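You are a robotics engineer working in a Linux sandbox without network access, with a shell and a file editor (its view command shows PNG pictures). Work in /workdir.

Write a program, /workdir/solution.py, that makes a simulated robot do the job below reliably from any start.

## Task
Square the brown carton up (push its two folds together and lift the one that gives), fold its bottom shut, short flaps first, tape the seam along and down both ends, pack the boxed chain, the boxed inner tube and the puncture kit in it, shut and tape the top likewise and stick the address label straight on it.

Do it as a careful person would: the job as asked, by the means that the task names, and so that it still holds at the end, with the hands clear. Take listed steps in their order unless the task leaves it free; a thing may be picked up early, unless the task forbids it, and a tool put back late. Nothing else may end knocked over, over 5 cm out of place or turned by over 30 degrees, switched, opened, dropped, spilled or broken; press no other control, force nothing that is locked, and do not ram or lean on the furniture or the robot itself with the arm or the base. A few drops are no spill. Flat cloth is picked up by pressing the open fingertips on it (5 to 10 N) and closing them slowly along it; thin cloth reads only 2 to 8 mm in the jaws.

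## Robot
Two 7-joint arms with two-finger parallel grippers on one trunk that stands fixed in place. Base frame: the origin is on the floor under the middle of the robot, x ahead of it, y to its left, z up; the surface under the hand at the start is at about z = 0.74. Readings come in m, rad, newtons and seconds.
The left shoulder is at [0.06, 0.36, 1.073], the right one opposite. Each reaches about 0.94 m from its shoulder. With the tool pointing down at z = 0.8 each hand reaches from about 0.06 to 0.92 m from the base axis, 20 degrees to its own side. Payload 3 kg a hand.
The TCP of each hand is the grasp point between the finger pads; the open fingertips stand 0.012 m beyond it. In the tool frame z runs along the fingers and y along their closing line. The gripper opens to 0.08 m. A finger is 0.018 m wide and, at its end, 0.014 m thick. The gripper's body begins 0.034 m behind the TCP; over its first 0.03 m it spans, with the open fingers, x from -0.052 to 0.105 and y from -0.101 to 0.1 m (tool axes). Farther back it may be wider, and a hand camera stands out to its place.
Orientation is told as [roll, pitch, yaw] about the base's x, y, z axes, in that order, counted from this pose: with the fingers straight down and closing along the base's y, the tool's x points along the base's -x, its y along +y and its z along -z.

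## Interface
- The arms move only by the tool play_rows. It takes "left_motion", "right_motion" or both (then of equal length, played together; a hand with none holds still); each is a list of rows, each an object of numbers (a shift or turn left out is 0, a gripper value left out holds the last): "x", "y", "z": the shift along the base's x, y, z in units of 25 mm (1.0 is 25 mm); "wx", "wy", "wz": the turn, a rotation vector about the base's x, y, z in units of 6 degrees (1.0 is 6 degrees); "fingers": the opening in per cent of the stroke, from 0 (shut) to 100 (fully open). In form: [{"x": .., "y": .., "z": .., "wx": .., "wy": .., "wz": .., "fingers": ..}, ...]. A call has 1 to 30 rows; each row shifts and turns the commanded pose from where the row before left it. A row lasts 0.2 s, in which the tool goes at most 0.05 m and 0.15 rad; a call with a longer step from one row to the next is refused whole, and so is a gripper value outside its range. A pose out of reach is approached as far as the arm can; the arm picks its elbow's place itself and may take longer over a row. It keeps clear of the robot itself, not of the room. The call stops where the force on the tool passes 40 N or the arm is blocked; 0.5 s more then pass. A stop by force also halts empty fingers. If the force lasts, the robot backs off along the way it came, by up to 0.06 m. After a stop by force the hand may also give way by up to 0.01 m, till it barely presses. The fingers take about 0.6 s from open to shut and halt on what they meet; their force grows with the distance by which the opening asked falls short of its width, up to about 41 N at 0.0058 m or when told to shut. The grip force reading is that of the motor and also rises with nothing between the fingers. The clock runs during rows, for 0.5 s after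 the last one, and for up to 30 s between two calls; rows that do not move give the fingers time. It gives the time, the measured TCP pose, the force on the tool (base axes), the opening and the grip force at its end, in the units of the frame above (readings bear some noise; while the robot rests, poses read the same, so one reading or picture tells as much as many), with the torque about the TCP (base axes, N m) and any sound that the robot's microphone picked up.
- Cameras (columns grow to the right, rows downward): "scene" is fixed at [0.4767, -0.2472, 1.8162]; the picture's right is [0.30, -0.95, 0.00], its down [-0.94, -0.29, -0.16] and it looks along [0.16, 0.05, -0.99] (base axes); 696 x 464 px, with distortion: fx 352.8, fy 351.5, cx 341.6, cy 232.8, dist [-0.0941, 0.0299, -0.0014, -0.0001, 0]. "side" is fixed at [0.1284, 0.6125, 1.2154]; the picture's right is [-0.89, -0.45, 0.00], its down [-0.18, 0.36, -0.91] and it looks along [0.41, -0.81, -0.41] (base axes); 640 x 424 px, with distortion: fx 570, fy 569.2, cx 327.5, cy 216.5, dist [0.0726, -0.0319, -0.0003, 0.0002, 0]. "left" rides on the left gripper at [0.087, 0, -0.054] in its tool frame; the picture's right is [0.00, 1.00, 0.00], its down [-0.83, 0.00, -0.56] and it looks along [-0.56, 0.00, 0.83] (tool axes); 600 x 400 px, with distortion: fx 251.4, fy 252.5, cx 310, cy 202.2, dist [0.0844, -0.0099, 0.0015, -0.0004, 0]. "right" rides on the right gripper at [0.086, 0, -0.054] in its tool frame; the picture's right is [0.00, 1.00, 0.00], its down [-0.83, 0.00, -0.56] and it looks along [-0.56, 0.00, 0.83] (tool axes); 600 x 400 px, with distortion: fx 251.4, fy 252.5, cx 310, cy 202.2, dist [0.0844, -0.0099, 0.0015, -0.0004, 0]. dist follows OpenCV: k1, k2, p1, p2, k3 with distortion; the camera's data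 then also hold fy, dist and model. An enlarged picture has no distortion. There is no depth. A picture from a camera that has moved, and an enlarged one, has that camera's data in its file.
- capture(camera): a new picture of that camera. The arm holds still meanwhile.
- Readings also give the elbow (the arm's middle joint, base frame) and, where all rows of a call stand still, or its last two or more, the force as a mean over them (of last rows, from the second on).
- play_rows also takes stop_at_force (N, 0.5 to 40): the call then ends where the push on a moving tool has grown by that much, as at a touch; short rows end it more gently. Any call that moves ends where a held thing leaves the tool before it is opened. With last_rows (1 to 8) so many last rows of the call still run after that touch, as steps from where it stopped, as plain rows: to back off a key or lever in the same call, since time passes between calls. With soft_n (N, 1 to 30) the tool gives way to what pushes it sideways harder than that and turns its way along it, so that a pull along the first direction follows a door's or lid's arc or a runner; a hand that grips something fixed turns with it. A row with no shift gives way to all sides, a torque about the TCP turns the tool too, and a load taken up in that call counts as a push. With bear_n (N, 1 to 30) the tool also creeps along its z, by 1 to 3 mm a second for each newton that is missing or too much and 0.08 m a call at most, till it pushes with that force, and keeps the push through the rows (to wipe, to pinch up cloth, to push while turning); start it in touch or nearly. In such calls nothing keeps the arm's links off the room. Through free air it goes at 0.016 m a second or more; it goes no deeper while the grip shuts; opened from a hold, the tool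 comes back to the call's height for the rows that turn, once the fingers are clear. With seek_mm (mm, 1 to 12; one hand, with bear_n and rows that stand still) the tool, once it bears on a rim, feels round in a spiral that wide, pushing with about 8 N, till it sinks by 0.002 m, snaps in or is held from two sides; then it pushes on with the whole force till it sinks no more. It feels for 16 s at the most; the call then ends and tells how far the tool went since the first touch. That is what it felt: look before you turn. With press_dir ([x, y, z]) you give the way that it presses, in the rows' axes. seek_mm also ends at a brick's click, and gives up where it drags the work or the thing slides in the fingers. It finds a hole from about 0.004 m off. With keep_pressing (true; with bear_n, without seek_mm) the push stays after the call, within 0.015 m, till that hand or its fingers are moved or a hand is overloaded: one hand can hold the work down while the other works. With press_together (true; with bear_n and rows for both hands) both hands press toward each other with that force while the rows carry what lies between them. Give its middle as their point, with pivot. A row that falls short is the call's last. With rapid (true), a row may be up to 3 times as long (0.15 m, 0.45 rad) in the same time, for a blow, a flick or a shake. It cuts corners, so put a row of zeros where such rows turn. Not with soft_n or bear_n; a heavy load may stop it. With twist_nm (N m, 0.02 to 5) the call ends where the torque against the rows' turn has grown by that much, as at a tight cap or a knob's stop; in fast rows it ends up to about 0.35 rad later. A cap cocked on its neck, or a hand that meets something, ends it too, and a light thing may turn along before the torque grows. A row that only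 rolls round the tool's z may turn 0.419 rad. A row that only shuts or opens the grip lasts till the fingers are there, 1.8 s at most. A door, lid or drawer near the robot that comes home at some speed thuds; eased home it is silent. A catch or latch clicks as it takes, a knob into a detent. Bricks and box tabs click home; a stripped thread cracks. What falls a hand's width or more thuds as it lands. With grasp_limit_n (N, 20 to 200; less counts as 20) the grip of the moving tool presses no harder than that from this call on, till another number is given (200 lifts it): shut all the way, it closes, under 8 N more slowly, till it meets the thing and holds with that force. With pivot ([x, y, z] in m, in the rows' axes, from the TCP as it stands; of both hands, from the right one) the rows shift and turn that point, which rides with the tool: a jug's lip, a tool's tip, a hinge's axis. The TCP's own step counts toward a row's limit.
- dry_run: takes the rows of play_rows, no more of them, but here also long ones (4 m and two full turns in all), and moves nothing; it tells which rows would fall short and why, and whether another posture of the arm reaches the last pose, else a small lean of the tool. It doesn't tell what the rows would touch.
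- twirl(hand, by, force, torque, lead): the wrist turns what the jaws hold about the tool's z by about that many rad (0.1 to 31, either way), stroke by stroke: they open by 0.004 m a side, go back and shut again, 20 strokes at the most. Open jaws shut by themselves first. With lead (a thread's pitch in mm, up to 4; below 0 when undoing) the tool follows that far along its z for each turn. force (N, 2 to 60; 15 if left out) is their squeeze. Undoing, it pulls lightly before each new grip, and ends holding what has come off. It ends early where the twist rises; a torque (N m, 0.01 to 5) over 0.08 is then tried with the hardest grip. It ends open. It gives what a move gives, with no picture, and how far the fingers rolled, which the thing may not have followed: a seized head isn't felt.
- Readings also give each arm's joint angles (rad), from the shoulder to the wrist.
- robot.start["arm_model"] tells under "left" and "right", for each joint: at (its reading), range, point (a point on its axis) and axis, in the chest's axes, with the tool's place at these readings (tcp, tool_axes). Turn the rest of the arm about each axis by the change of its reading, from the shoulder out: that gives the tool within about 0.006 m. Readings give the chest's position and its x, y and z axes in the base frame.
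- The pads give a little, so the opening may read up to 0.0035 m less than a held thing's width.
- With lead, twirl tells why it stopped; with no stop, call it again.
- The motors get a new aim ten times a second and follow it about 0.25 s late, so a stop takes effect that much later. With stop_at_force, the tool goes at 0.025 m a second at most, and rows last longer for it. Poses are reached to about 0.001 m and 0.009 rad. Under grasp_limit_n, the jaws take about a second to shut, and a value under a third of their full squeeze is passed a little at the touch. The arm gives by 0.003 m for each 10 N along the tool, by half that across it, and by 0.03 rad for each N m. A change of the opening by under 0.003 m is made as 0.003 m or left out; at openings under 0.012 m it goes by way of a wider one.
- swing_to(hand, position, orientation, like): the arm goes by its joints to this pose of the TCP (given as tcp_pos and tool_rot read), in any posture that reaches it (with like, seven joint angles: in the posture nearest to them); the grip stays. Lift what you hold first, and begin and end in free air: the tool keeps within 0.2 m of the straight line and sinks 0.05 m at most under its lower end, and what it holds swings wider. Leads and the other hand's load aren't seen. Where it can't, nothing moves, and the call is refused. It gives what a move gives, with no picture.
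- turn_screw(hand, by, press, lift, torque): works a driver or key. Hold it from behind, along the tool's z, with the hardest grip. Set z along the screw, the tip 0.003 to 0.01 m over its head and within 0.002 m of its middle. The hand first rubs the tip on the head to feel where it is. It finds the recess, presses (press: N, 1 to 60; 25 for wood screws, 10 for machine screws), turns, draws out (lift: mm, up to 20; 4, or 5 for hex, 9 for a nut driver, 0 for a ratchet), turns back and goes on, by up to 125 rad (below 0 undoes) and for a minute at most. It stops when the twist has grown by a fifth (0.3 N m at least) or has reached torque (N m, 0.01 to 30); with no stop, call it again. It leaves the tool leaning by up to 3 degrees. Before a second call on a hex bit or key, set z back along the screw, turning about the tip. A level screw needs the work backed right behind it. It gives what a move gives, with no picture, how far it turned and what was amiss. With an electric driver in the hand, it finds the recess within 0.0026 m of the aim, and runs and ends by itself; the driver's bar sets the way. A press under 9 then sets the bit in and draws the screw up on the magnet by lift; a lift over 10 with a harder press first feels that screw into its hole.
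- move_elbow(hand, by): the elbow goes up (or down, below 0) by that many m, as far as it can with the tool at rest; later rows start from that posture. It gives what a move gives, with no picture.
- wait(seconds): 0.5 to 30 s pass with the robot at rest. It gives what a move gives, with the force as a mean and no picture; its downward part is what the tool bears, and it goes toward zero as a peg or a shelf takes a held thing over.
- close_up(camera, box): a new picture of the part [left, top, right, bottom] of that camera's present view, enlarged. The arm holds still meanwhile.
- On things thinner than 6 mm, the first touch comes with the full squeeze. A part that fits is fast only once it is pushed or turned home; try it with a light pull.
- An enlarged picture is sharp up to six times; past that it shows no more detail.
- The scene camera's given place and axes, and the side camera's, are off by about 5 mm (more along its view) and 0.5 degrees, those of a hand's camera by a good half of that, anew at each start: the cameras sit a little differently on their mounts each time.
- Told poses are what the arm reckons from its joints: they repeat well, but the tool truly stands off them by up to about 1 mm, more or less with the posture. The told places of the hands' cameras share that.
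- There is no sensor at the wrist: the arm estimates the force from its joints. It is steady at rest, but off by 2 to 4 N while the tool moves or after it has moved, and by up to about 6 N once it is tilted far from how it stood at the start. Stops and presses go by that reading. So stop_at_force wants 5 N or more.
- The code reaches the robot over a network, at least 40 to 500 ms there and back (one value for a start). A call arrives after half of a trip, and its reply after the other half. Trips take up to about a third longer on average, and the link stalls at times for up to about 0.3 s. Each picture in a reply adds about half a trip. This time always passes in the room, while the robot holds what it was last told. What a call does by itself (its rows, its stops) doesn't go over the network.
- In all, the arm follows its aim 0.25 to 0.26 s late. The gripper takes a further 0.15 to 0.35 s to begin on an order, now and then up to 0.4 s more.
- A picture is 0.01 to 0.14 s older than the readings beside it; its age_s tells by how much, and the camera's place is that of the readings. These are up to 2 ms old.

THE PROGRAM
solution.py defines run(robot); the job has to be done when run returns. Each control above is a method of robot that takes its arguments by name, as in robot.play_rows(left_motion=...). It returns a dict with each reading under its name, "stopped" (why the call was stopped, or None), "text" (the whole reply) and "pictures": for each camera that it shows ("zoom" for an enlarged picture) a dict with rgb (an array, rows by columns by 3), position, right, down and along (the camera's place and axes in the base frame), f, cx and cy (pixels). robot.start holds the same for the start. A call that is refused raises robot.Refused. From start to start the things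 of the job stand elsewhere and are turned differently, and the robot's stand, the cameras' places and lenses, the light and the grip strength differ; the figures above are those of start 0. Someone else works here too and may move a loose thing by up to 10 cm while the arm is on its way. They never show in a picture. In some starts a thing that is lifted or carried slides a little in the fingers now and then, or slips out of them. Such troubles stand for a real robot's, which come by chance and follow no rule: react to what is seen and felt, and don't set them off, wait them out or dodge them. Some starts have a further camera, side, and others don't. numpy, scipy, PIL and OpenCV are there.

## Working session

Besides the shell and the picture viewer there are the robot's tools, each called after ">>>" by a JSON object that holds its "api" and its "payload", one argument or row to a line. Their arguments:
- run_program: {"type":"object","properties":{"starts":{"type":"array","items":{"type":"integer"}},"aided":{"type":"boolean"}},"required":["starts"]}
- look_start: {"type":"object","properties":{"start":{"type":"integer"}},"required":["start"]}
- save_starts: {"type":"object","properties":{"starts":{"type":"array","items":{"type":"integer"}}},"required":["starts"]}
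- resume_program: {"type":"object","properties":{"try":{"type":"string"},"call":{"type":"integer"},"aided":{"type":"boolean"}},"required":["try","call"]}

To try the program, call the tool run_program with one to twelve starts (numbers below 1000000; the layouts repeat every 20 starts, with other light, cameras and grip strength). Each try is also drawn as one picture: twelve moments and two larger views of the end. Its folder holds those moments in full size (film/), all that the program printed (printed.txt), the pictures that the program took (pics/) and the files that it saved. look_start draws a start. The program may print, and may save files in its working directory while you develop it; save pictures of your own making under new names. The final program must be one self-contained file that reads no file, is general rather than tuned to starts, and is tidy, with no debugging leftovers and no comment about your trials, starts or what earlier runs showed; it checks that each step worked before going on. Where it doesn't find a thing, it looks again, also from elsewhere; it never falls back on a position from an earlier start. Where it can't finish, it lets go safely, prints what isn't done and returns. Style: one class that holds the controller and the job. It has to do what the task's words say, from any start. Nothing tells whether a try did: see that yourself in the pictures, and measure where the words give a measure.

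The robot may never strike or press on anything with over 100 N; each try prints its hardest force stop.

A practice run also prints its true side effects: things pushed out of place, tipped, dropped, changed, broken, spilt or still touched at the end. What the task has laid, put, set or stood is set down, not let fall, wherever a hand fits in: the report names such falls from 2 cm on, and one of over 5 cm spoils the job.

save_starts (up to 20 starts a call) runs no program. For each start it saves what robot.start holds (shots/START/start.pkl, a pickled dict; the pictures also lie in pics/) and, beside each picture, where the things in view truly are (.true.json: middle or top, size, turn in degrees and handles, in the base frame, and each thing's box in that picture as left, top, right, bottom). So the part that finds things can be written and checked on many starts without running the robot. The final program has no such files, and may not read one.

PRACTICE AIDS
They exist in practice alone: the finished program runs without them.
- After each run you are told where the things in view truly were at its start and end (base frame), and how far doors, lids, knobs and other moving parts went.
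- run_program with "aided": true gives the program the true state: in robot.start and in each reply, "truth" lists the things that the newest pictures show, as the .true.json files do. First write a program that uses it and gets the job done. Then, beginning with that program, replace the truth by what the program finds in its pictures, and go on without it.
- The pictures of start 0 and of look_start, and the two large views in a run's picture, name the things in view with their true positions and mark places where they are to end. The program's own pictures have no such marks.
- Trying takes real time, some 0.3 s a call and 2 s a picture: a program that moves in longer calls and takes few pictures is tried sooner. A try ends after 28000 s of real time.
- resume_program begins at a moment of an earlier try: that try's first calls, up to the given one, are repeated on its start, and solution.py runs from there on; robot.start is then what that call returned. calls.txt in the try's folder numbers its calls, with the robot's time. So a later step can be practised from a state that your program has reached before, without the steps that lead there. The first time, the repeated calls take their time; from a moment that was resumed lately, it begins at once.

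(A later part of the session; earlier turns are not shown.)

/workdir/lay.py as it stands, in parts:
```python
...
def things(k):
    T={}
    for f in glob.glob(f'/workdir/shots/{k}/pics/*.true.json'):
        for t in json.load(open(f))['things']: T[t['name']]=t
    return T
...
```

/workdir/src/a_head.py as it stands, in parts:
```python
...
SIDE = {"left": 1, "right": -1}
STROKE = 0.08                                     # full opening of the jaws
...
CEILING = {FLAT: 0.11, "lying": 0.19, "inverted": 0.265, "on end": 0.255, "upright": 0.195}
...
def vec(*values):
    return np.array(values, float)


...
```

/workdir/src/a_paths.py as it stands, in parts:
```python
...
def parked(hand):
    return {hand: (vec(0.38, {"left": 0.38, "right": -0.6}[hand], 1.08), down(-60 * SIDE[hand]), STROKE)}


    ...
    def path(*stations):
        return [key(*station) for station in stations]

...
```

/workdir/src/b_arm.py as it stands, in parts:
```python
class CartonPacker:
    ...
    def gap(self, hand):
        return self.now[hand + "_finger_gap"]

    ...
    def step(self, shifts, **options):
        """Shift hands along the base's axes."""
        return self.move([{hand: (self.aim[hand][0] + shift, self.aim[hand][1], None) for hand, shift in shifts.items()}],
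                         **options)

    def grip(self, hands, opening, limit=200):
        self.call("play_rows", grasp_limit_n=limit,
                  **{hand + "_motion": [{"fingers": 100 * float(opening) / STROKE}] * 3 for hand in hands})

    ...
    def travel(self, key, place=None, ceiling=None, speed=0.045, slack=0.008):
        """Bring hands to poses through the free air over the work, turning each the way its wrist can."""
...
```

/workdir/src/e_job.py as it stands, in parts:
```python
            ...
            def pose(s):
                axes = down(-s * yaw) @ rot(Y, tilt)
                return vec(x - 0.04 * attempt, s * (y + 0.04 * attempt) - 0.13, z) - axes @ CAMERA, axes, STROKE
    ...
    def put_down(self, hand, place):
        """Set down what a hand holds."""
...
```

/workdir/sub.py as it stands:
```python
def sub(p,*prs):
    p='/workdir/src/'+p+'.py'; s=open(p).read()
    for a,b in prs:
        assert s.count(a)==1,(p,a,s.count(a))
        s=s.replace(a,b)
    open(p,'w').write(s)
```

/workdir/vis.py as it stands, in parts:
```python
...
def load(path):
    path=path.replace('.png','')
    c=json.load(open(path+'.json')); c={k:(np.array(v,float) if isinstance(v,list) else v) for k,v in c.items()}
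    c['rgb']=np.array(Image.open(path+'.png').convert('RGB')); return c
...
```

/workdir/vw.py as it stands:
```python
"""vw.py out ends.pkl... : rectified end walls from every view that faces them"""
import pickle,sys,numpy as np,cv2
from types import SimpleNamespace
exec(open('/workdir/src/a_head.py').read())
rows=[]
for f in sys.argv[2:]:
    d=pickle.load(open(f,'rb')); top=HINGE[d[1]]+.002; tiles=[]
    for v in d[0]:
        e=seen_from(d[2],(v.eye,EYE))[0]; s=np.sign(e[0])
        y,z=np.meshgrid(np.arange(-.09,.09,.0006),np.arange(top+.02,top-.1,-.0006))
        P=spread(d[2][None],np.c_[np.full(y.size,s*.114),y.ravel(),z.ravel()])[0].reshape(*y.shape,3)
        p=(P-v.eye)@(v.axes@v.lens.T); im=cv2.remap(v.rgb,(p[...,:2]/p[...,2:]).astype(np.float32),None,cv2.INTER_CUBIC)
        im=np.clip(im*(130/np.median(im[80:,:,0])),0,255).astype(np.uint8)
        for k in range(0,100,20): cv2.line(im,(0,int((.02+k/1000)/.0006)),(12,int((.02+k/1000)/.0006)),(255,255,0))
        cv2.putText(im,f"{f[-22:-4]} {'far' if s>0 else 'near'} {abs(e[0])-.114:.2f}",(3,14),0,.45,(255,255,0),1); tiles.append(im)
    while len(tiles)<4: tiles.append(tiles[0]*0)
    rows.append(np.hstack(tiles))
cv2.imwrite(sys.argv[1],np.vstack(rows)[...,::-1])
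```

```bash
cd /workdir && sed -n 1,122p src/e_job.py | sed -n 100,122p; cat src/z_dev.py; cat build.py
```

```text
        self.move([key], self.place, 0.006)
        self.bring(goal, key, speed=0.008, turn=0.04, bear_n=7)

    def pinch_and_carry(self, goal, key):
        """Carry the open carton by its upright flaps."""
        self.travel(key_at(self.place, raised(key, 0.045)) | ({} if "left" in key else parked("left")))
        self.gently([key], self.place)
        self.grip(key, 0)
        if any(abs(self.gap(hand) - BOARD) > 0.003 for hand in key):
            raise Failure("a flap was missed")
        self.step({hand: Z * 0.008 for hand in key})
        self.bring(goal, key, speed=0.015)
        self.step({hand: Z * -0.0075 for hand in key}, speed=0.004)
        self.grip(key, 0.04)

    def squeeze(self, path):
        """Close both hands on the carton and make sure that they bear on it."""
        before = self.force("left") - self.force("right")
        self.move(path, self.place, 0.005)
        if (self.force("left") - self.force("right") - before) @ rot(Z, self.place[2]) @ Y < 6:
            raise Failure("the hands found no hold on the carton")

    def clamp_and_carry(self, goal):


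# ---- development wrapper
import pickle, time, base64, traceback, builtins
def log(*a):
    with open('log.txt', 'a') as f: builtins.print(*a, file=f)
def fmt(p): return '(%.3f,%.3f,%.1f)' % tuple(p)
TN = {GUN: 'red tape gun', LABEL_NAME: 'address label', TRAY_NAME: 'order tray', FLAT: 'brown carton'}
class Dev(CartonPacker):
    stepno = 0; cuts = 0; former = None
    def call(self, control, **a):
        r = CartonPacker.call(self, control, **a); self.n += 1
        if control == 'capture' and self.lastc != 'capture': self.fresh = {}
        self.lastc = control
        for t in r.get('truth') or []:
            self.fresh[t['name']] = t
            if 'now' not in t and 'centre' in t and 'shirt' not in t['name'] and 'shorts' not in t['name'] and not (t['name'] == 'address label' and self.stepno == 15):
                old = self.truth.get(t['name'])
                if old and np.linalg.norm(vec(*old['centre']) - t['centre']) > .012 and t['name'] not in ['brown carton'] + [TN.get(l[0], l[0]) for l in self.load.values()]:
                    log(f"   ~moved {t['name']} {old['centre']} y{old.get('yaw')} -> {t['centre']} y{t.get('yaw')} t{t.get('tilt')} call {self.n}")
            self.truth[t['name']] = t
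        if r.get('stopped'): 'as much as was asked' in r['stopped'] and sys._getframe(2).f_code.co_name in ('put_down', 'square_up') or log(f"   stop call {self.n} {sys._getframe(2).f_code.co_name}: {r['stopped'][:130]}")
        for line in r.get('text', '').splitlines():
            if 'short by' in line or ('heard' in line and line.replace('heard:', '').replace('rip', '').replace('snap', '').strip(' ,')): log(f'   text {self.n} {sys._getframe(2).f_code.co_name}:', re.sub(r'hand out of reach.*\((row)', r'\1', line)[-110:])
        if control == 'swing_to': log(f"   swing {self.n} {a['hand']} -> {np.round(r[a['hand'] + '_joint angles'], 1)}")
        self.holds = {h: v for h, v in getattr(self, 'holds', {}).items() if h in self.load}
        for h, (name, _) in self.load.items():
            t = [t for t in r.get('truth') or [] if t['name'] == TN.get(name, name)]
            if t and sys._getframe(1).f_code.co_name != 'grip':
                p, ax = self.pose(h); rel = np.r_[(vec(*t[0]['centre']) - p) @ ax * 1000, self.gap(h) * 1000]
                if h in self.holds and np.linalg.norm(rel - self.holds[h]) > (4 if name != GUN else 25): log(f'   SLIDE {self.n} {name} {np.round(self.holds[h], 1)} -> {np.round(rel, 1)} yaw {t[0]["yaw"]} tilt {t[0]["tilt"]}'); self.holds[h] = rel
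                self.holds.setdefault(h, rel)
        T = {t['name']: t for t in r.get('truth') or []}; g = T.get('red tape gun'); c = T.get('brown carton')
        if g and c and self.stepno in (5, 14) and 'right_motion' in a and 'right' in self.load and g['tilt'] > 60 and self.stance in HINGE:
            hd = wrap(c['yaw'], self.place[2], 180); n = rot(Z, hd) @ Y; m = vec(*c['centre']); m = m + n * .077 * np.sign((origin(self.place) - m) @ n); pl = vec(*m[:2], hd)
            cc, hh = (seen_from(pl, (vec(*q), EYE))[0] for q in (g['centre'], g['handles'][0])); tcp = seen_from(pl, self.pose('right'))
            d = tcp[1] @ -X; tw = np.degrees(np.arcsin(np.clip((self.gap('right') - .022) / .0215, 0, 1))) * np.sign((vec(*g['centre']) - self.pose('right')[0]) @ self.pose('right')[1][:, 1] - .0172)
            pit = np.degrees(np.arctan2(-d[0], -d[2])) - tw; ro = cc + rot(Y, pit) @ np.column_stack([-Z, X, -Y]) @ vec(*GUN_ROLLER[:2], 0) - Z * (HINGE[self.stance] + .002)
            log(f"   gun {self.n} {np.round(ro * 1000).astype(int)[::2]} p{pit:.0f} tw{tw:.0f} F{np.round(self.force('right') @ rot(Z, hd))[::2]} L{self.force('left')[2]:.0f}", ''.join(l[7:] for l in r['text'].splitlines() if 'heard' in l))
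        hs = [h for h in SIDE if h + '_motion' in a or a.get('hand') == h]
        with open('trace.txt', 'a') as f:
            builtins.print(self.n, f"t{r.get('time', 0):.0f}", control, sys._getframe(2).f_code.co_name, sys._getframe(3).f_code.co_name, *[f"{h[0]} p{np.round(r[h + '_tcp_pos'], 3)} F{r[h + '_force']} g{r[h + '_finger_gap']} q{np.round(r[h + '_joint angles'], 2)}" for h in hs],
                           ' '.join(sorted(f"{t['name'][13]}{t['name'].split()[3][0].upper()}{t['now']:.0f}" for t in r.get('truth') or [] if 'now' in t)), [(t['name'][-4:], t['centre'], t['yaw'], t['tilt']) for t in r.get('truth') or [] if t['name'] in ['brown carton'] + [TN.get(l[0], l[0]) for l in self.load.values()]], file=f)
        return r
    def true_carton(self):
        T = self.fresh
        if 'brown carton' not in T: return None
        c = T['brown carton']; f = vec(*c['centre']); spin = 90 * (self.stance in ('lying',))
        hd = self.place[2] if self.stance == 'on end' else wrap(c['yaw'] + spin, self.place[2], 180)
        if 'brown carton back wall' in T: m = (f + T['brown carton back wall']['centre']) / 2
        elif self.stance == 'lying': return None
        else:
            n = rot(Z, hd) @ Y; m = f + n * .077 * np.sign((origin(self.place) - f) @ n)
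        if self.stance == 'on end':
            if 'brown carton back wall' in T:
                d = f - T['brown carton back wall']['centre']; hd = wrap(np.degrees(np.arctan2(d[1], d[0])) + 90, hd, 180)
            m = m + rot(Z, hd) @ X * .037
        place = vec(*m[:2], hd); ang = np.full(5, np.nan)
        if self.stance in HINGE:
            for t in T.values():
                if 'flap' in t['name'] and 'pivot' in t and t['pivot'][2] > TABLE + HINGE[self.stance] - .03:
                    p = seen_from(place, (vec(*t['pivot']), EYE))[0]
                    ang[int(p[0] > 0) if abs(p[0]) > .07 else 2 + int(p[1] > 0)] = t['now']
        for t in T.values():
            if t['name'].endswith('left wall') or t['name'].endswith('right wall'): ang[4] = t['now'] - 90
        return place, ang
    def match_carton(self, views, stance, guess, angles, free, reach):
        t0 = time.time(); p, a, q = CartonPacker.match_carton(self, views, stance, guess, angles, free, reach)
        if self.former and angles is self.former[2]: log(f'      former {stance} {fmt(p)} q{q:.2f}'); return p, a, q
        tr = self.true_carton()
        pickle.dump(([SimpleNamespace(**{k: ({} if k == 'edges' else x) for k, x in vars(v).items()}) for v in views], stance, guess, angles, free, tr, self.things, self.clutter), open(f'view_{self.n:03d}.pkl', 'wb'))
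        s = f"   see[{self.n}] {stance} r{reach} {fmt(p)} {np.round(a).astype(int)} q{q:.2f} dguess {np.round((p - guess) * (1000, 1000, 1)).astype(int)}"
        if tr:
            e = p - tr[0]; s += f" | err {np.round(e * (1000, 1000, 1), 1)} true {np.round(tr[1])}"
            bad = np.linalg.norm(e[:2]) > .005 or abs(e[2]) > 2.5 or q <= CARTON_FIT or np.nanmax(np.r_[0, abs(a - tr[1])[[i for i in free if i < 4]]]) > 7
            if bad: s += ' BAD'
            if bad and OVERRIDE: p, q = tr[0], .5; a = np.where(np.isnan(tr[1]) | (np.arange(5) == 4), angles, tr[1])
        log(s, f'{time.time() - t0:.0f}s'); return p, a, q
    def recognise(self, name, views, hint, thing=None):
        p = CartonPacker.recognise(self, name, views, hint, thing); t = (self.fresh if len(views) < 5 else self.truth).get(TN.get(name, name))
        s = f"   rec[{self.n}] {name} {None if p is None else fmt(p)} q{self.quality:.2f}"
        if t and p is not None:
            tp = shifted(vec(*t['centre'][:2], t['yaw'] + 90 * (name in (FLAT, LABEL_NAME, TRAY_NAME))), 0, -.075 * (name == FLAT)); s += f" err {np.round(np.r_[(p - tp)[:2] * 1000, wrap(p[2] - tp[2], 0, 180)], 1)}"
        if len(views) < 5: pickle.dump(([SimpleNamespace(**{k: ({} if k == 'edges' else x) for k, x in vars(v).items()}) for v in views], name, hint, t, self.things, self.clutter), open(f'rec_{self.n:03d}.pkl', 'wb'))
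        if len(views) < 5 or p is None: log(s)
        return p
    def measure_hold(self):
        h = CartonPacker.measure_hold(self); log('   sag', np.round(self.quality, 1), 'true', self.truth.get('red tape gun', {}).get('tilt'), 'grip', self.now['right_gripper_force']); return h
    def roller_lag(self, hold):
        l = CartonPacker.roller_lag(self, hold); log('   lag', np.round(l * 1000, 1), self.now['right_force']); return l
    def tape_is_whole(self, views):
        pickle.dump(([SimpleNamespace(**{k: ({} if k == 'edges' else x) for k, x in vars(v).items()}) for v in views], self.stance, self.place), open(f'ends_{self.n:03d}.pkl', 'wb')); ok = CartonPacker.tape_is_whole(self, views); log('   tape', ok, f'seam {self.contrast[:20].min():.2f}', np.round(self.contrast[20:], 2)); return ok
    def best_place(self, jobs):
        t0 = time.time(); p = CartonPacker.best_place(self, jobs)
        log(f"   plan {fmt(self.place)} -> {fmt(p)}", np.round([self.rate(j, p[None])[0] for j in jobs], 2), f'{time.time() - t0:.0f}s'); return p
    def make_room(self, *jobs):
        w = CartonPacker.make_room(self, *jobs); log(f"   room {self.rate(jobs[0], self.place[None])[0]:.2f} {w or ''}"); return w
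    def save(self, number):
        pickle.dump({k: v for k, v in vars(self).items() if k not in ('robot', 'now')} | {'first': number, 'now': {k: v for k, v in self.now.items() if k not in ('pictures', 'truth', 'text', 'arm_model')}}, open(f'state_{number:02d}.pkl', 'wb'))
    def let_go(self):
        log('   FAIL', str(sys.exc_info()[1])[:90], [f.name + ':' + str(f.lineno) for f in traceback.extract_tb(sys.exc_info()[2])][1:])
        if STOP_ON_FAIL:
            try: self.call('capture', camera='side')
            except Exception: self.call('capture', camera='scene')
            raise SystemExit
        CartonPacker.let_go(self)
    def steps(self):
        def wrapped(i, what, step):
            def f(attempt):
                self.stepno = i
                if not attempt: self.save(i)
                log(f"[{i}] {what} call {self.n} t{self.now['time']:.0f} real {time.time() - self.t0:.0f}" + ' retry' * attempt); return step(attempt)
            return f
        return [(w, wrapped(i, w, s)) for i, (w, s) in enumerate(CartonPacker.steps(self))][self.first:LAST + 1]
import sys
def run(robot):
    if STATE:
        d = Dev.__new__(Dev); vars(d).update(pickle.loads(base64.b64decode(STATE))); d.robot = robot; d.now.update(robot.start)
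    else:
        d = Dev(robot); d.n = 0; d.first = 0; d.fresh = {}; d.lastc = ''; d.truth = {t['name']: t for t in robot.start.get('truth') or []}
    d.t0 = time.time()
    try: experiment(d) if 'experiment' in globals() else d.run()
    except SystemExit: pass
    except Exception: log(traceback.format_exc())
    log(f"END call {d.n} t{d.now['time']:.0f} real {time.time() - d.t0:.0f}")
"""build.py final | dev [run step] [last=N] [ov=0] [stop=0]"""
import sys,base64,pickle,glob
src=''.join(open(f'/workdir/src/{n}.py').read() for n in('a_head','a_paths','b_arm','c_see','d_plan','e_job'))
a=[x for x in sys.argv[2:] if '=' not in x]; kw=dict(x.split('=') for x in sys.argv[2:] if '=' in x)
if sys.argv[1]=='dev':
    st=b''
    if a:
        d=glob.glob(f'/workdir/runs/{a[0]}*')[0]; st=open(f'{d}/state_{int(a[1]):02d}.pkl','rb').read(); print('resume',d.split('/')[-1],'call',pickle.loads(st)['n'])
    src+=f"STATE={base64.b64encode(st)!r}\nLAST={kw.get('last',99)}\nOVERRIDE={kw.get('ov',1)}\nSTOP_ON_FAIL={kw.get('stop',1)}\n"+open('/workdir/src/z_dev.py').read()
    if 'exp' in kw: src+=open(kw['exp']).read()
compile(src,'s','exec'); open('/workdir/solution.py','w').write(src); print(len(src.splitlines()),'lines')
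```

```bash
cd /workdir && grep -v "gun \|lag" runs/059_start9/log.txt | sed -n '/^\[9\]/,/^\[12\]/p' | cut -c1-220; ls runs/059_start9 | head -30; cat runs/059_start9/printed.txt | head
```

```text
[9] pack the puncture kit call 175 t432 real 583
   plan (0.606,-0.054,-14.3) -> (0.600,-0.120,-24.0) [0.95 1.   1.   0.89 0.88 1.  ] 44s
   see[187] upright r0.018 (0.598,-0.126,-26.1) [  0   0 -78 -77   2] q0.33 dguess [-2 -6 -2] | err [ 0.6 -0.3 -0.1] true [ -0.  -0. -79. -78.  -3.] 2s
   room 0.73 ('right', 0)
   rec[190] puncture kit (0.466,0.125,1.6) q0.54 err [-0.5  1.  -0.4]
   see[211] upright r0.018 (0.597,-0.125,-26.7) [  0   0 -78 -77   2] q0.33 dguess [-1  1 -1] | err [-0.3  0.4 -0.7] true [ -0.  -0. -79. -78.  -3.] 3s
[10] pack the boxed inner tube call 211 t524 real 699
   room 0.74 ('left', 0)
   rec[214] boxed inner tube (0.461,0.285,1.9) q0.57 err [ 0.4  0.5 -0.1]
   stop call 219 travel: stopped in row 5 (left hand): the held thing left the tool; the commanded pose is now the measured one
   SLIDE 219 boxed inner tube [-6.  -0.4 20.3 44.1] -> [-53.1  -6.9 178.1  36.9] yaw -1.0 tilt 0
   FAIL stopped in row 5 (left hand): the held thing left the tool; the commanded pose is now the  ['f:1682', 'pack:1461', 'travel:629', 'move:570']
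   SLIDE 220 boxed inner tube [-53.1  -6.9 178.1  36.9] -> [-59.4  -6.6 203.6   9.6] yaw -1.0 tilt 0
   SLIDE 221 boxed inner tube [-59.4  -6.6 203.6   9.6] -> [-18.5  -6.7  48.3   0. ] yaw -1.0 tilt 0
   SLIDE 222 boxed inner tube [-18.5  -6.7  48.3   0. ] -> [-14.6  -6.7  33.9   0. ] yaw -1.0 tilt 0
   see[232] upright r0.018 (0.597,-0.125,-26.5) [  1  -1 -78 -78   2] q0.33 dguess [1 0 0] | err [ 0.4  0.4 -0.5] true [ -0.  -0. -79. -78.  -3.] 5s
[10] pack the boxed inner tube call 232 t559 real 728 retry
   room 0.74 ('left', 0)
   rec[235] boxed inner tube (0.468,0.279,-1.7) q0.58 err [ 0.7  0.7 -0.7]
   see[249] upright r0.018 (0.597,-0.125,-26.3) [  1  -1 -78 -78   2] q0.30 dguess [0 0 0] | err [ 0.4  0.4 -0.3] true [ -0.  -0. -79. -78.  -3.] 1s
[11] pack the boxed chain call 249 t594 real 755
   room 0.76 ('left', 0)
   rec[252] boxed chain (0.463,0.204,1.9) q0.63 err [ 0.5  0.5 -0.1]
   see[266] upright r0.018 (0.598,-0.126,-26.3) [  1  -1 -78 -78   2] q0.29 dguess [ 1 -1  0] | err [ 1.1 -0.3 -0.3] true [ -0.  -0. -79. -78.  -3.] 2s
[12] fold the short top flaps call 266 t625 real 781
calls.txt
ends_144.pkl
ends_335.pkl
film
film.png
log.txt
pics
printed.txt
rec_019.pkl
rec_031.pkl
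rec_039.pkl
rec_106.pkl
rec_190.pkl
rec_214.pkl
rec_235.pkl
rec_252.pkl
rec_294.pkl
rec_348.pkl
solution.py
state_00.pkl
state_01.pkl
state_02.pkl
state_03.pkl
state_04.pkl
state_05.pkl
state_06.pkl
state_07.pkl
state_08.pkl
state_09.pkl
state_10.pkl
Stopped, since stopped in row 20 (right hand): the held thing left the tool; the commanded pose is now the measured one. Not done: tape the top; put the label on; press the label down.
```

```bash
cd /workdir && cat src/c_see.py src/d_plan.py
```

```text
    # ------------------------------------------------------------------ pictures

    def develop(self, hand, picture):
        """Turn a picture into a view: no distortion, with the camera's place."""
        rgb = np.ascontiguousarray(picture["rgb"], np.uint8)
        lens = np.array([[picture["f"], 0, picture["cx"]],
                         [0, picture.get("fy", picture["f"]), picture["cy"]], [0, 0, 1.0]])
        valid = np.ones(rgb.shape[:2], np.uint8)
        if picture.get("dist") is not None:
            maps = cv2.initUndistortRectifyMap(lens, vec(*picture["dist"]), None, lens, rgb.shape[1::-1], cv2.CV_32F)
            rgb, valid = cv2.remap(rgb, *maps, cv2.INTER_CUBIC), cv2.remap(valid, *maps, cv2.INTER_NEAREST)
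        view = SimpleNamespace(
            hand=hand, rgb=rgb, lens=lens, eye=vec(*picture["position"]), edges={},
            axes=np.column_stack([picture[k] for k in ("right", "down", "along")]),
            valid=cv2.erode(valid, np.ones((11, 11)), borderValue=0),
            robot=[box for h in SIDE for box in hand_boxes(self.pose(h), self.gap(h))])
        self.remount(view, self.mount[hand])
        return view

    @staticmethod
    def remount(view, error):
        view.eye = view.eye + view.axes @ error[:3]
        view.axes = view.axes @ Rotation.from_rotvec(error[3:]).as_matrix()

    @staticmethod
    def project(view, points):
        pixels = (points - view.eye) @ (view.axes @ view.lens.T)
        return (pixels[..., :2] / np.maximum(pixels[..., 2:], 1e-3)).astype(np.float32)

    def sample(self, view, points):
        """The colours at a grid of points, and which of those are in plain sight."""
        pixels = self.project(view, points)
        if not hasattr(view, "clear"):
            view.clear = view.valid.copy()
            for box in view.robot:
                corners = outline([box], 0.02, 0)[0]
                corners = corners[(corners - view.eye) @ view.axes[:, 2] > 0.03]
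                if len(corners):
                    cv2.fillConvexPoly(view.clear, cv2.convexHull(self.project(view, corners).astype(np.int32)), 0)
            view.clear = cv2.erode(view.clear, np.ones((9, 9)))
        return (cv2.remap(view.rgb, pixels, None, cv2.INTER_LINEAR),
                cv2.remap(view.clear, pixels, None, cv2.INTER_NEAREST) > 0)

    def plan_view(self, view, height, pitch):
        """The table as seen from straight above: its points, colours and visibility."""
        x, y = np.meshgrid(np.arange(0.15, 1.1, pitch), np.arange(-0.85, 0.6, pitch), indexing="ij")
        points = np.dstack([x, y, np.full(x.shape, TABLE + height)])
        rgb, seen = self.sample(view, points)
        return points, rgb, seen & (np.linalg.norm(points - view.eye, axis=-1) < 0.65)

    def calibrate(self, views):
        """Find how the hand cameras sit on their mounts, from features that several views share."""
        sift = cv2.SIFT_create(1500, contrastThreshold=0.02)
        rays, marks = [], []
        for view in views:
            points, rgb, seen = self.plan_view(view, 0.03, 0.0012)
            grey = cv2.cvtColor(rgb, cv2.COLOR_RGB2GRAY)
            found = sift.detect(grey, cv2.erode(seen.astype(np.uint8), np.ones((9, 9))))
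            found = list({k.pt: k for k in found if k.size < 14}.values())
            for k in found:
                k.angle = 0
            found, described = sift.compute(grey, found)
            spots = np.array([(k.pt[1], k.pt[0], 0) for k in found]) - (0.25, 0.25, 0)
            rays.append(unit(points[0, 0] + 0.0012 * spots - view.eye))
            marks.append(unit(described))

        def miss(eye_a, ray_a, eye_b, ray_b):
            return (unit(np.cross(ray_a, ray_b)) * (eye_b - eye_a)).sum(-1)

        matches = []
        for i, j in itertools.combinations(range(len(views)), 2):
            alike = marks[i] @ marks[j].T
            a, b = np.arange(len(alike)), alike.argmax(1)
            good = (alike.argmax(0)[b] == a) & (alike[a, b] > 0.88)
            a, b = rays[i][a[good]], rays[j][b[good]]
            normal = np.cross(b, np.cross(a, b))
            height = views[i].eye[2] + a[:, 2] * (normal @ (views[j].eye - views[i].eye)) / (normal * a).sum(1)
            good = ((abs(miss(views[i].eye, a, views[j].eye, b)) < 0.018) & ((a * b).sum(1) < 0.99)
                    & (height > TABLE - 0.04) & (height < TABLE + 0.2))
            weight = min(1.0, 5 / math.sqrt(good.sum() + 1))
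            matches += [(i, j, p @ views[i].axes, q @ views[j].axes, weight) for p, q in zip(a[good], b[good])]
        if len(matches) < 100:
            return False
        first, second, ray_a, ray_b, weight = (np.array(column) for column in zip(*matches))
        axes, eyes = np.array([v.axes for v in views]), np.array([v.eye for v in views])
        owner = [list(SIDE).index(v.hand) for v in views]
        mount_spread, arm_spread = vec(2, 2, 4, 4, 4, 4) / 1e3, vec(4, 4, 4, 8, 8, 8) / 1e4

        def residuals(x, scale):
            error = x[:12].reshape(2, 6)[owner] * mount_spread + x[12:].reshape(-1, 6) * arm_spread
            eye = eyes + np.einsum("nij,nj->ni", axes, error[:, :3])
            turned = axes @ Rotation.from_rotvec(error[:, 3:]).as_matrix()
            e = miss(eye[first], np.einsum("nij,nj->ni", turned[first], ray_a),
                     eye[second], np.einsum("nij,nj->ni", turned[second], ray_b)) / scale
            return np.r_[weight * np.sign(e) * np.sqrt(np.log1p(e * e)) * scale / 0.0007, x]

        x = np.zeros(12 + 6 * len(views))
        for scale in (0.005, 0.002, 0.001, 0.0007):
            x = least_squares(residuals, x, max_nfev=8, args=(scale,)).x
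        errors = dict(zip(SIDE, x[:12].reshape(2, 6) * mount_spread))
        for view in views:
            self.remount(view, errors[view.hand])
        self.mount = {h: self.mount[h] + errors[h] for h in SIDE}
        return True

    # ------------------------------------------------------------- fitting shapes

    @staticmethod
    def edge_maps(view, slack):
        """For 12 directions, how plainly an edge runs within slack pixels of each pixel."""
        if 0 not in view.edges:
            light = np.log(view.rgb.astype(np.float32) + 12)
            row, column = np.mgrid[-7:8, -7:8]
            strengths = []
            for angle in np.arange(12) * 15:
                along, across = column * cos(angle) + row * sin(angle), row * cos(angle) - column * sin(angle)
                kernel = across * np.exp(-(along / 2.8) ** 2 / 2 - (across / 0.9) ** 2 / 2)
                strengths.append(np.linalg.norm(cv2.filter2D(light, -1, kernel / abs(kernel).sum() * 2), axis=-1))
            strengths = np.array(strengths)
            peak = cv2.dilate(strengths.max(0), np.ones((3, 3)))
            floor = 1.2 * np.median(strengths[:, view.valid > 0]) + 0.015
            background = np.array([cv2.blur(s, (9, 9)) for s in strengths])
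            crisp = np.maximum(strengths - 0.7 * background, 0)
            view.edges[0] = (crisp / (crisp + floor) * (strengths / (peak + 1e-6)) ** 2 * view.valid).astype(np.float32)
        if slack not in view.edges:
            disc = cv2.getStructuringElement(cv2.MORPH_ELLIPSE, (2 * slack - 1,) * 2)
            view.edges[slack] = np.array([cv2.GaussianBlur(cv2.dilate(m, disc), (0, 0), 0.4 + slack / 2)
                                          for m in view.edges[0]])
        return view.edges[slack]

    def score(self, views, thing, places, slack=0.0, others=(), stride=1):
        """For each place, how much of the thing's visible outline lies on edges of the views."""
        middle = places.mean(0)
        solids = [placed(middle, box) for box in thing.boxes] + list(others)
        near = np.ptp(places[:, :2], axis=0).max() < 0.05
        total, count = np.zeros(len(places)), np.zeros(len(places))
        for view in views:
            points = spread(middle[None], thing.points)[0]
            seen = np.flatnonzero(~hidden(points, view.eye, solids + (view.robot if near else [])))[::stride]
            if not len(seen):
                continue
            pixel = np.linalg.norm(points.mean(0) - view.eye) / view.lens[0, 0]
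            maps = self.edge_maps(view, round(slack / pixel))
            height, width = maps.shape[1:]
            for part in np.array_split(np.arange(len(places)), 1 + len(places) // 4000):
                here = self.project(view, spread(places[part], thing.points[seen]))
                way = self.project(view, spread(places[part], (thing.points + 0.002 * thing.directions)[seen])) - here
                channel = np.round(np.arctan2(way[..., 1], way[..., 0]) * 12 / np.pi) % 12
                inside = ((here > 5) & (here < (width - 6, height - 6))).all(-1)
                rows = (here[..., 1] + channel * height).astype(np.float32)
                values = cv2.remap(maps.reshape(-1, width), here[..., 0], rows, cv2.INTER_LINEAR)
                total[part] += (values * inside).sum(1)
                count[part] += inside.sum(1)
        return total / np.maximum(count, max(0.7 * count.max(), 10))

    def colour_match(self, views, thing, place):
        """1 if enough of a thing's top has its colour at this place, and less if not."""
        if thing.colour is None:
            return 1.0
        centre, _, half = thing.boxes[0]
        top = spread(place[None], centre + lattice((0, 0, 1), (0.9, 0.9, 0), (0.15, 0.15, 1)) * half)
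        matches = [0.0]
        for view in views:
            rgb, seen = self.sample(view, top)
            if seen.mean() > 0.3:
                matches.append(thing.colour(*colours_of(rgb, np.median(view.rgb[::8, ::8].max(-1))))[seen].mean())
        return min(1.0, 0.4 + 3 * max(matches))

    def fit(self, views, thing, guess, reach=0.02, turn=6, others=()):
        """The place near a guess where a shape fits the views best, and how well it fits."""
        lever = np.linalg.norm(thing.points[:, :2], axis=1).max()

        def grid(step):
            return vec(step, step, np.degrees(step / lever))

        steps = [0.009, 0.0045, 0.002, 0.0007][reach < 0.05:]
        places = lattice(guess, (reach, reach, turn), grid(steps[0]))
        scores = self.score(views, thing, places, 0.7 * steps[0], others, 1 + int(len(thing.points) * steps[0] / 1.5))
        results = []
        while len(results) < (3 if reach < 0.05 else 8) and scores.max() > 0:
            place = places[scores.argmax()]
            scores[(abs(places - place) < grid(1.6 * steps[0])).all(1)] = 0
            for span, step in zip(steps, steps[1:]):
                close = lattice(place, grid(span), grid(step))
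                fine = self.score(views, thing, close, 0.7 * step * (step > 0.001), others)
                place = close[fine.argmax()]
            results.append((place, fine.max() * self.colour_match(views, thing, place)))
        return max(results, key=lambda result: result[1], default=(vec(*guess), 0.0))

    @staticmethod
    def patches(points, rgb, seen, wanted):
        """The places and sizes of the rectangles round the patches of a colour in a plan view."""
        mask = (wanted(*colours_of(rgb, np.median(rgb[seen].max(-1)))) & seen).astype(np.uint8)
        mask = cv2.morphologyEx(mask, cv2.MORPH_CLOSE, np.ones((5, 5)))
        mask = cv2.morphologyEx(mask, cv2.MORPH_OPEN, np.ones((5, 5)))
        pitch = points[1, 0, 0] - points[0, 0, 0]
        for contour in cv2.findContours(mask, cv2.RETR_EXTERNAL, cv2.CHAIN_APPROX_SIMPLE)[0]:
            (column, row), size, angle = cv2.minAreaRect(contour)
            heading = wrap(90 * (size[0] > size[1]) - angle, 0, 180)
            yield vec(*points[0, 0, :2] + pitch * vec(row, column), heading), pitch * (np.sort(size)[::-1] + 1)

    def guesses(self, views, thing):
        """Rough places of a thing, from patches of its colour that have about its size."""
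        found, (centre, _, half) = [], thing.boxes[0]
        for view in views:
            for place, size in self.patches(*self.plan_view(view, centre[2] + half[2], 0.002), thing.colour):
                found.append((abs(np.log(size / (2 * half[:2]))).sum(), place))
        places = []
        for misfit, place in sorted(found, key=lambda f: f[0]):
            if misfit < 1.3 and all(np.linalg.norm((place - other)[:2]) > 0.015 for other in places):
                places.append(place)
        return [shifted(place + (0, 0, flip), *-centre[:2]) for place in places[:4]
                for flip in ((0, 180) if centre[0] else (0,))]

    def recognise(self, name, views, hint, thing=None):
        """Where a thing is in the views, or None: first near the hint, then wherever else it may be."""
        thing = thing or SHAPES[name]
        others = self.obstacles(without=(name, TRAY_NAME))
        enough = 0.36 if thing.colour else 0.24
        place, quality = self.fit(views, thing, hint, 0.014, 6, others)
        if quality < enough * 1.15:
            fits = [self.fit(views, thing, guess, 0.014, 12, others)
                    for guess in (self.guesses(views, thing) if thing.colour else ())]
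            if max([q for _, q in fits], default=0) < enough:
                fits.append(self.fit(views, thing, hint, 0.15, 35, others))
            place, quality = max(fits + [(place, quality)], key=lambda f: f[1])
        self.quality = quality
        return vec(*place[:2], wrap(place[2], -90) if name == GUN else wrap(place[2], 0, 180)) if quality >= 0.85 * enough else None

    def read_table(self, views):
        """Find the table's front edge, and the heaps of cloth that the hands have to keep off."""
        layers = [self.plan_view(view, 0.0, 0.004) for view in views]
        points, seen = layers[0][0], np.array([layer[2] for layer in layers])
        colours = np.ma.array([layer[1] for layer in layers], mask=np.repeat(~seen[..., None], 3, -1))
        rgb, seen = np.ma.median(colours, axis=0).filled(0).astype(np.uint8), seen.any(0)
        middle = seen & (abs(points[..., 1] + 0.12) < 0.4)
        wood = (middle & tint(30, 14, 0.33)(*colours_of(rgb, 1))).sum(1) / (middle.sum(1) + 20)
        self.edge = points[np.argmax(np.convolve(wood > 0.5, np.ones(6), "valid") == 6), 0, 0] - 0.004
        self.clutter = [placed(place, (Z * 0.021, EYE, vec(*size, 0.042) / 2))
                        for place, size in self.patches(points, rgb, seen, cloth_colour) if size[1] > 0.11]

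    # -------------------------------------------------------- choosing where to work

    def kinematics(self, hand, joints):
        """TCP positions, tool axes and Jacobians for many postures."""
        model = self.arms[hand]
        turn, shift = np.tile(self.chest[1], (len(joints), 1, 1)), np.tile(self.chest[0], (len(joints), 1))
        axes, points = [], []
        for axis, point, angle in zip(model["axis"], model["point"], (joints - model["at"]).T):
            axes.append(turn @ axis)
            points.append(turn @ point + shift)
            turn = turn @ rot(unit(vec(*axis)), np.degrees(angle))
            shift = points[-1] - turn @ point
        tcp, axes = turn @ model["tcp"] + shift, np.stack(axes, 1)
        jacobian = np.concatenate([np.cross(axes, tcp[:, None] - np.stack(points, 1)), axes], 2)
        return tcp, turn @ np.transpose(model["tool_axes"]), jacobian.transpose(0, 2, 1)

    def joint_margin(self, path, posture, places):
        """For each place, how far the joints keep from their limits along a path; below 0 if out of reach."""
        margin = np.ones(len(places))
        for hand in SIDE:
            low, high = np.transpose(self.arms[hand]["range"])
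            low[3] = 0.55                              # a straighter elbow adds no reach
            low[5] += 0.15                             # the arm does not swing its elbow to spare this joint
            joints = np.tile(posture, (len(places), 1))
            for number, (position, axes, _) in enumerate(key[hand] for key in path if hand in key):
                position, axes = spread(places, position[None])[:, 0], rot(Z, places[:, 2]) @ axes
                for left_to_go in range(9 if number else 22, -1, -1):
                    tcp, tool, jacobian = self.kinematics(hand, joints)
                    error = np.c_[position - tcp, Rotation.from_matrix(axes @ tool.transpose(0, 2, 1)).as_rotvec()]
                    ease = (np.exp((low - joints) / 0.3) - np.exp((joints - high) / 0.3)) * 0.15 * (left_to_go > 3)
                    wanted = error[..., None] - jacobian @ ease[..., None]
                    step = ease + (jacobian.transpose(0, 2, 1) @ np.linalg.solve(
                        jacobian @ jacobian.transpose(0, 2, 1) + 1e-4 * np.eye(6), wanted))[..., 0]
                    joints = np.clip(joints + step / np.maximum(1, abs(step).max(1, keepdims=True) / 0.4), low, high)
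                miss = np.linalg.norm(error * vec(1, 1, 1, 0.2, 0.2, 0.2), axis=1)
                spare = np.minimum(joints - low, high - joints).min(1)
                margin = np.minimum(margin, np.where(miss > 0.002, -10 * miss, spare))
        return margin

    def obstacles(self, without=()):
        return self.clutter + [placed(place, box) for name, place in self.things.items() if name not in without
                               for box in SOLIDS[name]]

    def rate(self, job, places):
        """How well each place suits a piece of work: 1 is ample and 0 is the limit."""
        if isinstance(job, dict):
            return np.max([self.rate(way, places) for way in job.values()], axis=0)

        def room(points, boxes):
            return lambda some: np.concatenate([distance(spread(part, points), boxes).min(1) / 0.02
                                                for part in np.array_split(some, 1 + len(some) // 50)])

        feet, obstacles = job.carton[job.carton[:, 2] < 0.005], self.obstacles()
        tests = [lambda some: (spread(some, feet)[..., 0].min(1) - self.edge + job.overhang) / 0.02,
                 room(job.low[::9], obstacles), room(job.carton[::15], job.visitors),
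                 room(job.low, obstacles), room(job.carton, job.visitors)]
        tests += [lambda some, part=part: self.joint_margin(*part, some) / 0.2 for part in job.parts]
        rating = np.ones(len(places))
        for test in tests:
            hopeful = rating >= min(0, rating.max() - 0.3)
            rating[hopeful] = np.minimum(rating[hopeful], test(places[hopeful]))
        return rating

    def best_place(self, jobs):
        """A place that suits the next piece of work, and as many of the following ones as can be."""
        places = lattice((0.56, -0.12, -4), (0.11, 0.21, 20), (0.01, 0.014, 5))
        rating = self.rate(jobs[0], places)
        places, rating = (a[rating >= min(0.4, rating.max())] for a in (places, rating))
        for job in jobs[1:]:
            further = np.minimum(rating, self.rate(job, places))
            if further.max() < 0.4:
                break
            places, rating = places[further >= 0.4], further[further >= 0.4]
        crowd = np.linalg.norm((places[:, None] - places) * vec(1, 1, 0.002), axis=-1) < 0.025
        return places[np.argmax(rating + 0.01 * (crowd @ rating) - 0.008 * abs(places[:, 2] + 4))]

    @staticmethod
    def standing_ways(aside=0.0, *parts):
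        """The hands may turn the lying carton over different parts of their swing."""
        return {swing: work(flat_boxes() if parts else carton_boxes("lying"), *parts,
                            ([{hand: (p + Y * aside, *rest) for hand, (p, *rest) in key.items()}
                              for path in standing_up(swing) for key in path][::2], BESIDE), overhang=0.06)
                for swing in (29, 21)}

    def squaring_ways(self):
        _, bend, ease = squaring()
        return self.standing_ways(-0.025, ([at_folds(0.193, -0.193)] + bend[::3] + ease[::3] + ease[-2:], BESIDE))

    def taping_job(self, stance):
        paths = taping(stance)
        gun = paths.far_end[:2] + paths.rise[-1:] + paths.second_half[::6] + paths.descent + paths.away[:1]
        return work(carton_boxes(stance, (90, 90, 45, 45, 0)), (gun, WITH_GUN),
                    ([{"left": holding(0, 0.06, HINGE[stance], flank(1, 40))}], BESIDE),
                    errand=[key_at(self.things[GUN], {"right": (GUN_GRIP, down(0), None)})])

    @staticmethod
    def turning_job():
        return work(carton_boxes("inverted"), *(([key for path in flip for key in path][::2], BESIDE) for flip in turning_over()))

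    @staticmethod
    def splaying_job():
        return work(carton_boxes("upright"), (splaying()[0][::3], BESIDE))

    def packing_ways(self, name):
        """For each hand that can pick a thing up: how it does so, and what that asks of the carton's place."""
        ways, place = {}, self.things[name]
        for hand, side in SIDE.items():
            margins = {yaw: self.joint_margin([raised(grasping(name, hand, yaw), z) for z in (0.2, 0)],
                                              ABOVE[:6] + (-math.radians(abs(yaw)),), place[None])[0]
                       for yaw in (0, -180 * side)}
            yaw = max(margins, key=lambda y: margins[y] + 0.2 * (y == 0))
            if margins[yaw] > 0.05:
                fetch = [key_at(place, raised(grasping(name, hand, yaw), z)) for z in (0, 0.04, 0.08, 0.12)]
                ways[hand, yaw] = work(carton_boxes("upright", (0, 0, -79, -79, 0)),
                                       ([raised(lowering(name, hand), z) for z in (0.2, 0)], BESIDE), errand=fetch)
        if not ways:
            raise Failure(f"the {name} is out of reach")
        return ways

    @staticmethod
    def shutting_job():
        return work(carton_boxes("upright"), ([short_fold("upright", 0, 0.1, 0.012), short_fold("upright", 135, 0.036)], BESIDE),
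                    (scooping("left")[:6] + scooping("right")[:6], BESIDE))

    def labelling_job(self):
        return work(carton_boxes("upright", (90, 90, 90, 90, 0)), (laying(HINGE["upright"])[::3], WITH_LABEL),
                    errand=[key_at(self.things[LABEL_NAME], key) for key in peeling()])
```

```bash
cd /workdir
python3 - <<'E'
from sub import sub
sub('a_paths',("descent=path((-wall, -0.007, -66, back), (-wall, end, -66, back)),",
 "descent=path((0.003 - wall, -0.011, -66), (0.001 - wall, 0.0012 * back - 0.011, -66, back), (0.001 - wall, end, -66, back)),"))
sub('b_arm',('''        self.cuts += len(re.findall(r"\\bsnap\\b", reply.get("text", "")))
''','''        self.cuts += len(re.findall(r"\\bsnap\\b", reply.get("text", "")))
        for hand in re.findall(r"(left|right) hand\\): the held thing left", reply.get("stopped") or ""):
            self.load.pop(hand, None)
'''))
sub('e_job',('''        for hand in SIDE:
            self.aim[hand] = self.pose(hand)
            if hand in self.load and self.gap(hand) > 0.01:
                self.put_down(hand, self.things[self.load[hand][0]])
            elif self.gap(hand) < 0.03:
                self.grip([hand], 0.03)
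            self.load.pop(hand, None)
        self.step({hand: self.pose(hand)[1] @ vec(0.01, 0, -0.015) + Z * 0.01 for hand in SIDE}, slack=0.1)
        self.travel(parked("left") | parked("right"), ceiling=CEILING["inverted"], slack=0.1)
''','''        anyhow = functools.partial(contextlib.suppress, Failure, self.robot.Refused)
        self.aim = {hand: self.pose(hand) for hand in SIDE}
        for hand in SIDE:
            for _ in range(3):
                if hand in self.load and self.gap(hand) > 0.01:
                    with anyhow():
                        self.put_down(hand, self.things[self.load[hand][0]])
            if self.load.pop(hand, None) or self.gap(hand) < 0.03:
                self.grip([hand], min(STROKE, self.gap(hand) + 0.025))
        for _ in range(3):
            with anyhow():
                self.step({hand: self.pose(hand)[1] @ vec(0.01, 0, -0.015) + Z * 0.01 for hand in SIDE}, slack=0.1)
                return self.travel(parked("left") | parked("right"), ceiling=CEILING["inverted"], slack=0.1)
'''))
E
python3 build.py dev 059_start4 5 last=5 ov=0 stop=0
```

```text
resume 059_start4 call 88
1701 lines
```

>>> {"api": "resume_program", "payload": {
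  "try": "059_start4",
  "call": 88,
  "aided": true
}}

```text
start 4: the program ran to its end; ended at 385 s after 46 calls; force stops 0; side effects: none; picture: runs/060_start4/film.png
truly, at the start (base frame, m): brown carton middle [0.554, -0.121, 0.742], turned -102.0 degrees; boxed chain middle [0.528, 0.162, 0.757], turned -2.0 degrees; brown carton inside top [0.515, -0.113, 0.819], turned -102.0 degrees; boxed inner tube middle [0.53, 0.242, 0.766], turned -2.0 degrees; puncture kit middle [0.525, 0.082, 0.756], turned -2.0 degrees; address label middle [0.757, -0.345, 0.815], turned -91.0 degrees; order tray middle [0.528, 0.162, 0.747], turned -92.0 degrees; brown carton back top flap middle [0.603, -0.285, 0.751], turned to 0.0 degrees (shut 90.0, open 0.0); brown carton back wall middle [0.522, -0.267, 0.751], turned to 178.0 degrees (shut 90.0, open 0.0); label feeder middle [0.783, -0.346, 0.777], turned -91.0 degrees; brown carton back bottom flap middle [0.44, -0.249, 0.751], turned to 0.0 degrees (shut 90.0, open 0.0); brown carton right bottom flap middle [0.436, -0.284, 0.744], turned to 0.0 degrees (shut 90.0, open 0.0); brown carton front top flap middle [0.636, -0.139, 0.742], turned to 0.0 degrees (shut 90.0, open 0.0); folded orange t-shirt middle [0.81, 0.257, 0.771], turned -89.0 degrees; brown carton left top flap middle [0.639, -0.104, 0.749], turned to 0.0 degrees (shut 90.0, open 0.0); folded orange t-shirt middle [0.818, 0.262, 0.75], turned -91.0 degrees
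truly, at the end (base frame, m): brown carton middle [0.614, 0.017, 0.861], turned -176.0 degrees; boxed chain middle [0.528, 0.162, 0.757], turned -2.0 degrees; brown carton inside top [0.62, -0.059, 0.901], turned -176.0 degrees; boxed inner tube middle [0.53, 0.242, 0.766], turned -2.0 degrees; puncture kit middle [0.525, 0.082, 0.756], turned -2.0 degrees; address label middle [0.757, -0.345, 0.815], turned -91.0 degrees; brown carton left bottom flap middle [0.69, -0.053, 0.903], turned to 90.0 degrees (shut 90.0, open 0.0); brown carton left wall middle [0.728, -0.052, 0.861], turned to 87.4 degrees (shut 90.0, open 0.0); brown carton back bottom flap middle [0.616, -0.098, 0.907], turned to 90.2 degrees (shut 90.0, open 0.0); brown carton right bottom flap middle [0.543, -0.066, 0.903], turned to 90.5 degrees (shut 90.0, open 0.0); brown carton front bottom flap middle [0.617, -0.021, 0.907], turned to 90.3 degrees (shut 90.0, open 0.0); brown carton back wall middle [0.619, -0.136, 0.861], turned to 92.6 degrees (shut 90.0, open 0.0); brown carton right wall middle [0.505, -0.067, 0.861], turned to 87.4 degrees (shut 90.0, open 0.0); brown carton left top flap middle [0.728, -0.052, 0.782], turned to 0.0 degrees (shut 90.0, open 0.0); brown carton back top flap middle [0.619, -0.135, 0.778], turned to 1.2 degrees (shut 90.0, open 0.0); brown carton right top flap middle [0.505, -0.067, 0.782], turned to -0.0 degrees (shut 90.0, open 0.0)
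truly, parts that move: brown carton back top flap turns from 90 (shut) to 0 (open) degrees: 0 at the start, -0.1 to 1.2 on the way, 1.2 at the end; brown carton back wall turns from 90 (shut) to 0 (open) degrees: 178 at the start, 45 to 178 on the way, 92.6 at the end; brown carton back bottom flap turns from 90 (shut) to 0 (open) degrees: 0 at the start, -1.9 to 90.3 on the way, 90.2 at the end; brown carton right bottom flap turns from 90 (shut) to 0 (open) degrees: 0 at the start, 0 to 150.1 on the way, 90.5 at the end; brown carton front top flap turns from 90 (shut) to 0 (open) degrees: 0 at the start, 0 to 1.3 on the way, 0.5 at the end; brown carton left top flap turns from 90 (shut) to 0 (open) degrees: 0 at the start, 0 to 0 on the way, 0 at the end; brown carton left wall turns from 90 (shut) to 0 (open) degrees: 2 at the start, 2 to 135 on the way, 87.4 at the end; brown carton left bottom flap turns from 90 (shut) to 0 (open) degrees: 0 at the start, 0 to 148.4 on the way, 90 at the end
The carton is packed, taped and labelled.
```

```bash
cd /workdir && grep "gun \|tape \|FAIL\|lag" runs/060_start4/log.txt | cut -c1-170; python3 vw.py v/a.png runs/060_start4/ends_*.pkl
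```

```text
[5] tape the bottom call 88 t261 real 0
   rec[94] tape gun (0.557,-0.595,-85.7) q0.55 err [ 0.8 -0.6 -0.7]
   gun 99 [124  36] p-0 tw-0 F[-1. -4.] L8 
   gun 100 [145  39] p0 tw0 F[-1. -4.] L8 
   gun 101 [145  40] p0 tw0 F[-1. -5.] L8 
   gun 103 [139 -55] p0 tw-0 F[-1. -3.] L8 
   gun 104 [124 -55] p-1 tw0 F[ 4. -5.] L8 
   lag [ 5.3 -2.2 -0.2] [4.0, 1.4, -5.2]
   gun 105 [122  -4] p2 tw6 F[ 6. -5.] L8 rip, rip
   gun 106 [102  11] p0 tw0 F[1. 5.] L6 rip
   lag [ 0.1 -1.7  3.5] [0.9, 1.1, 4.6]
   gun 107 [-3 11] p0 tw-0 F[1. 8.] L6 rip, rip
   gun 111 [-105   12] p-61 tw1 F[0. 3.] L5 rip, rip, rip
   gun 112 [-139   -8] p-66 tw-0 F[-1. -3.] L6 
   lag [-1.1 -1.1  0.1] [-1.3, 0.8, -3.4]
   gun 113 [-126  -38] p-72 tw-0 F[-8. -2.] L6 rip, rip
   gun 114 [-126  -46] p-47 tw-2 F[-5. -4.] L5 
   gun 115 [-126  -47] p-41 tw-2 F[-6. -4.] L5 snap
   gun 116 [-190   38] p-25 tw-1 F[-1. -4.] L6 
   tape True seam 0.71 [0.74 0.7  0.69 0.69 0.67 0.66]
```

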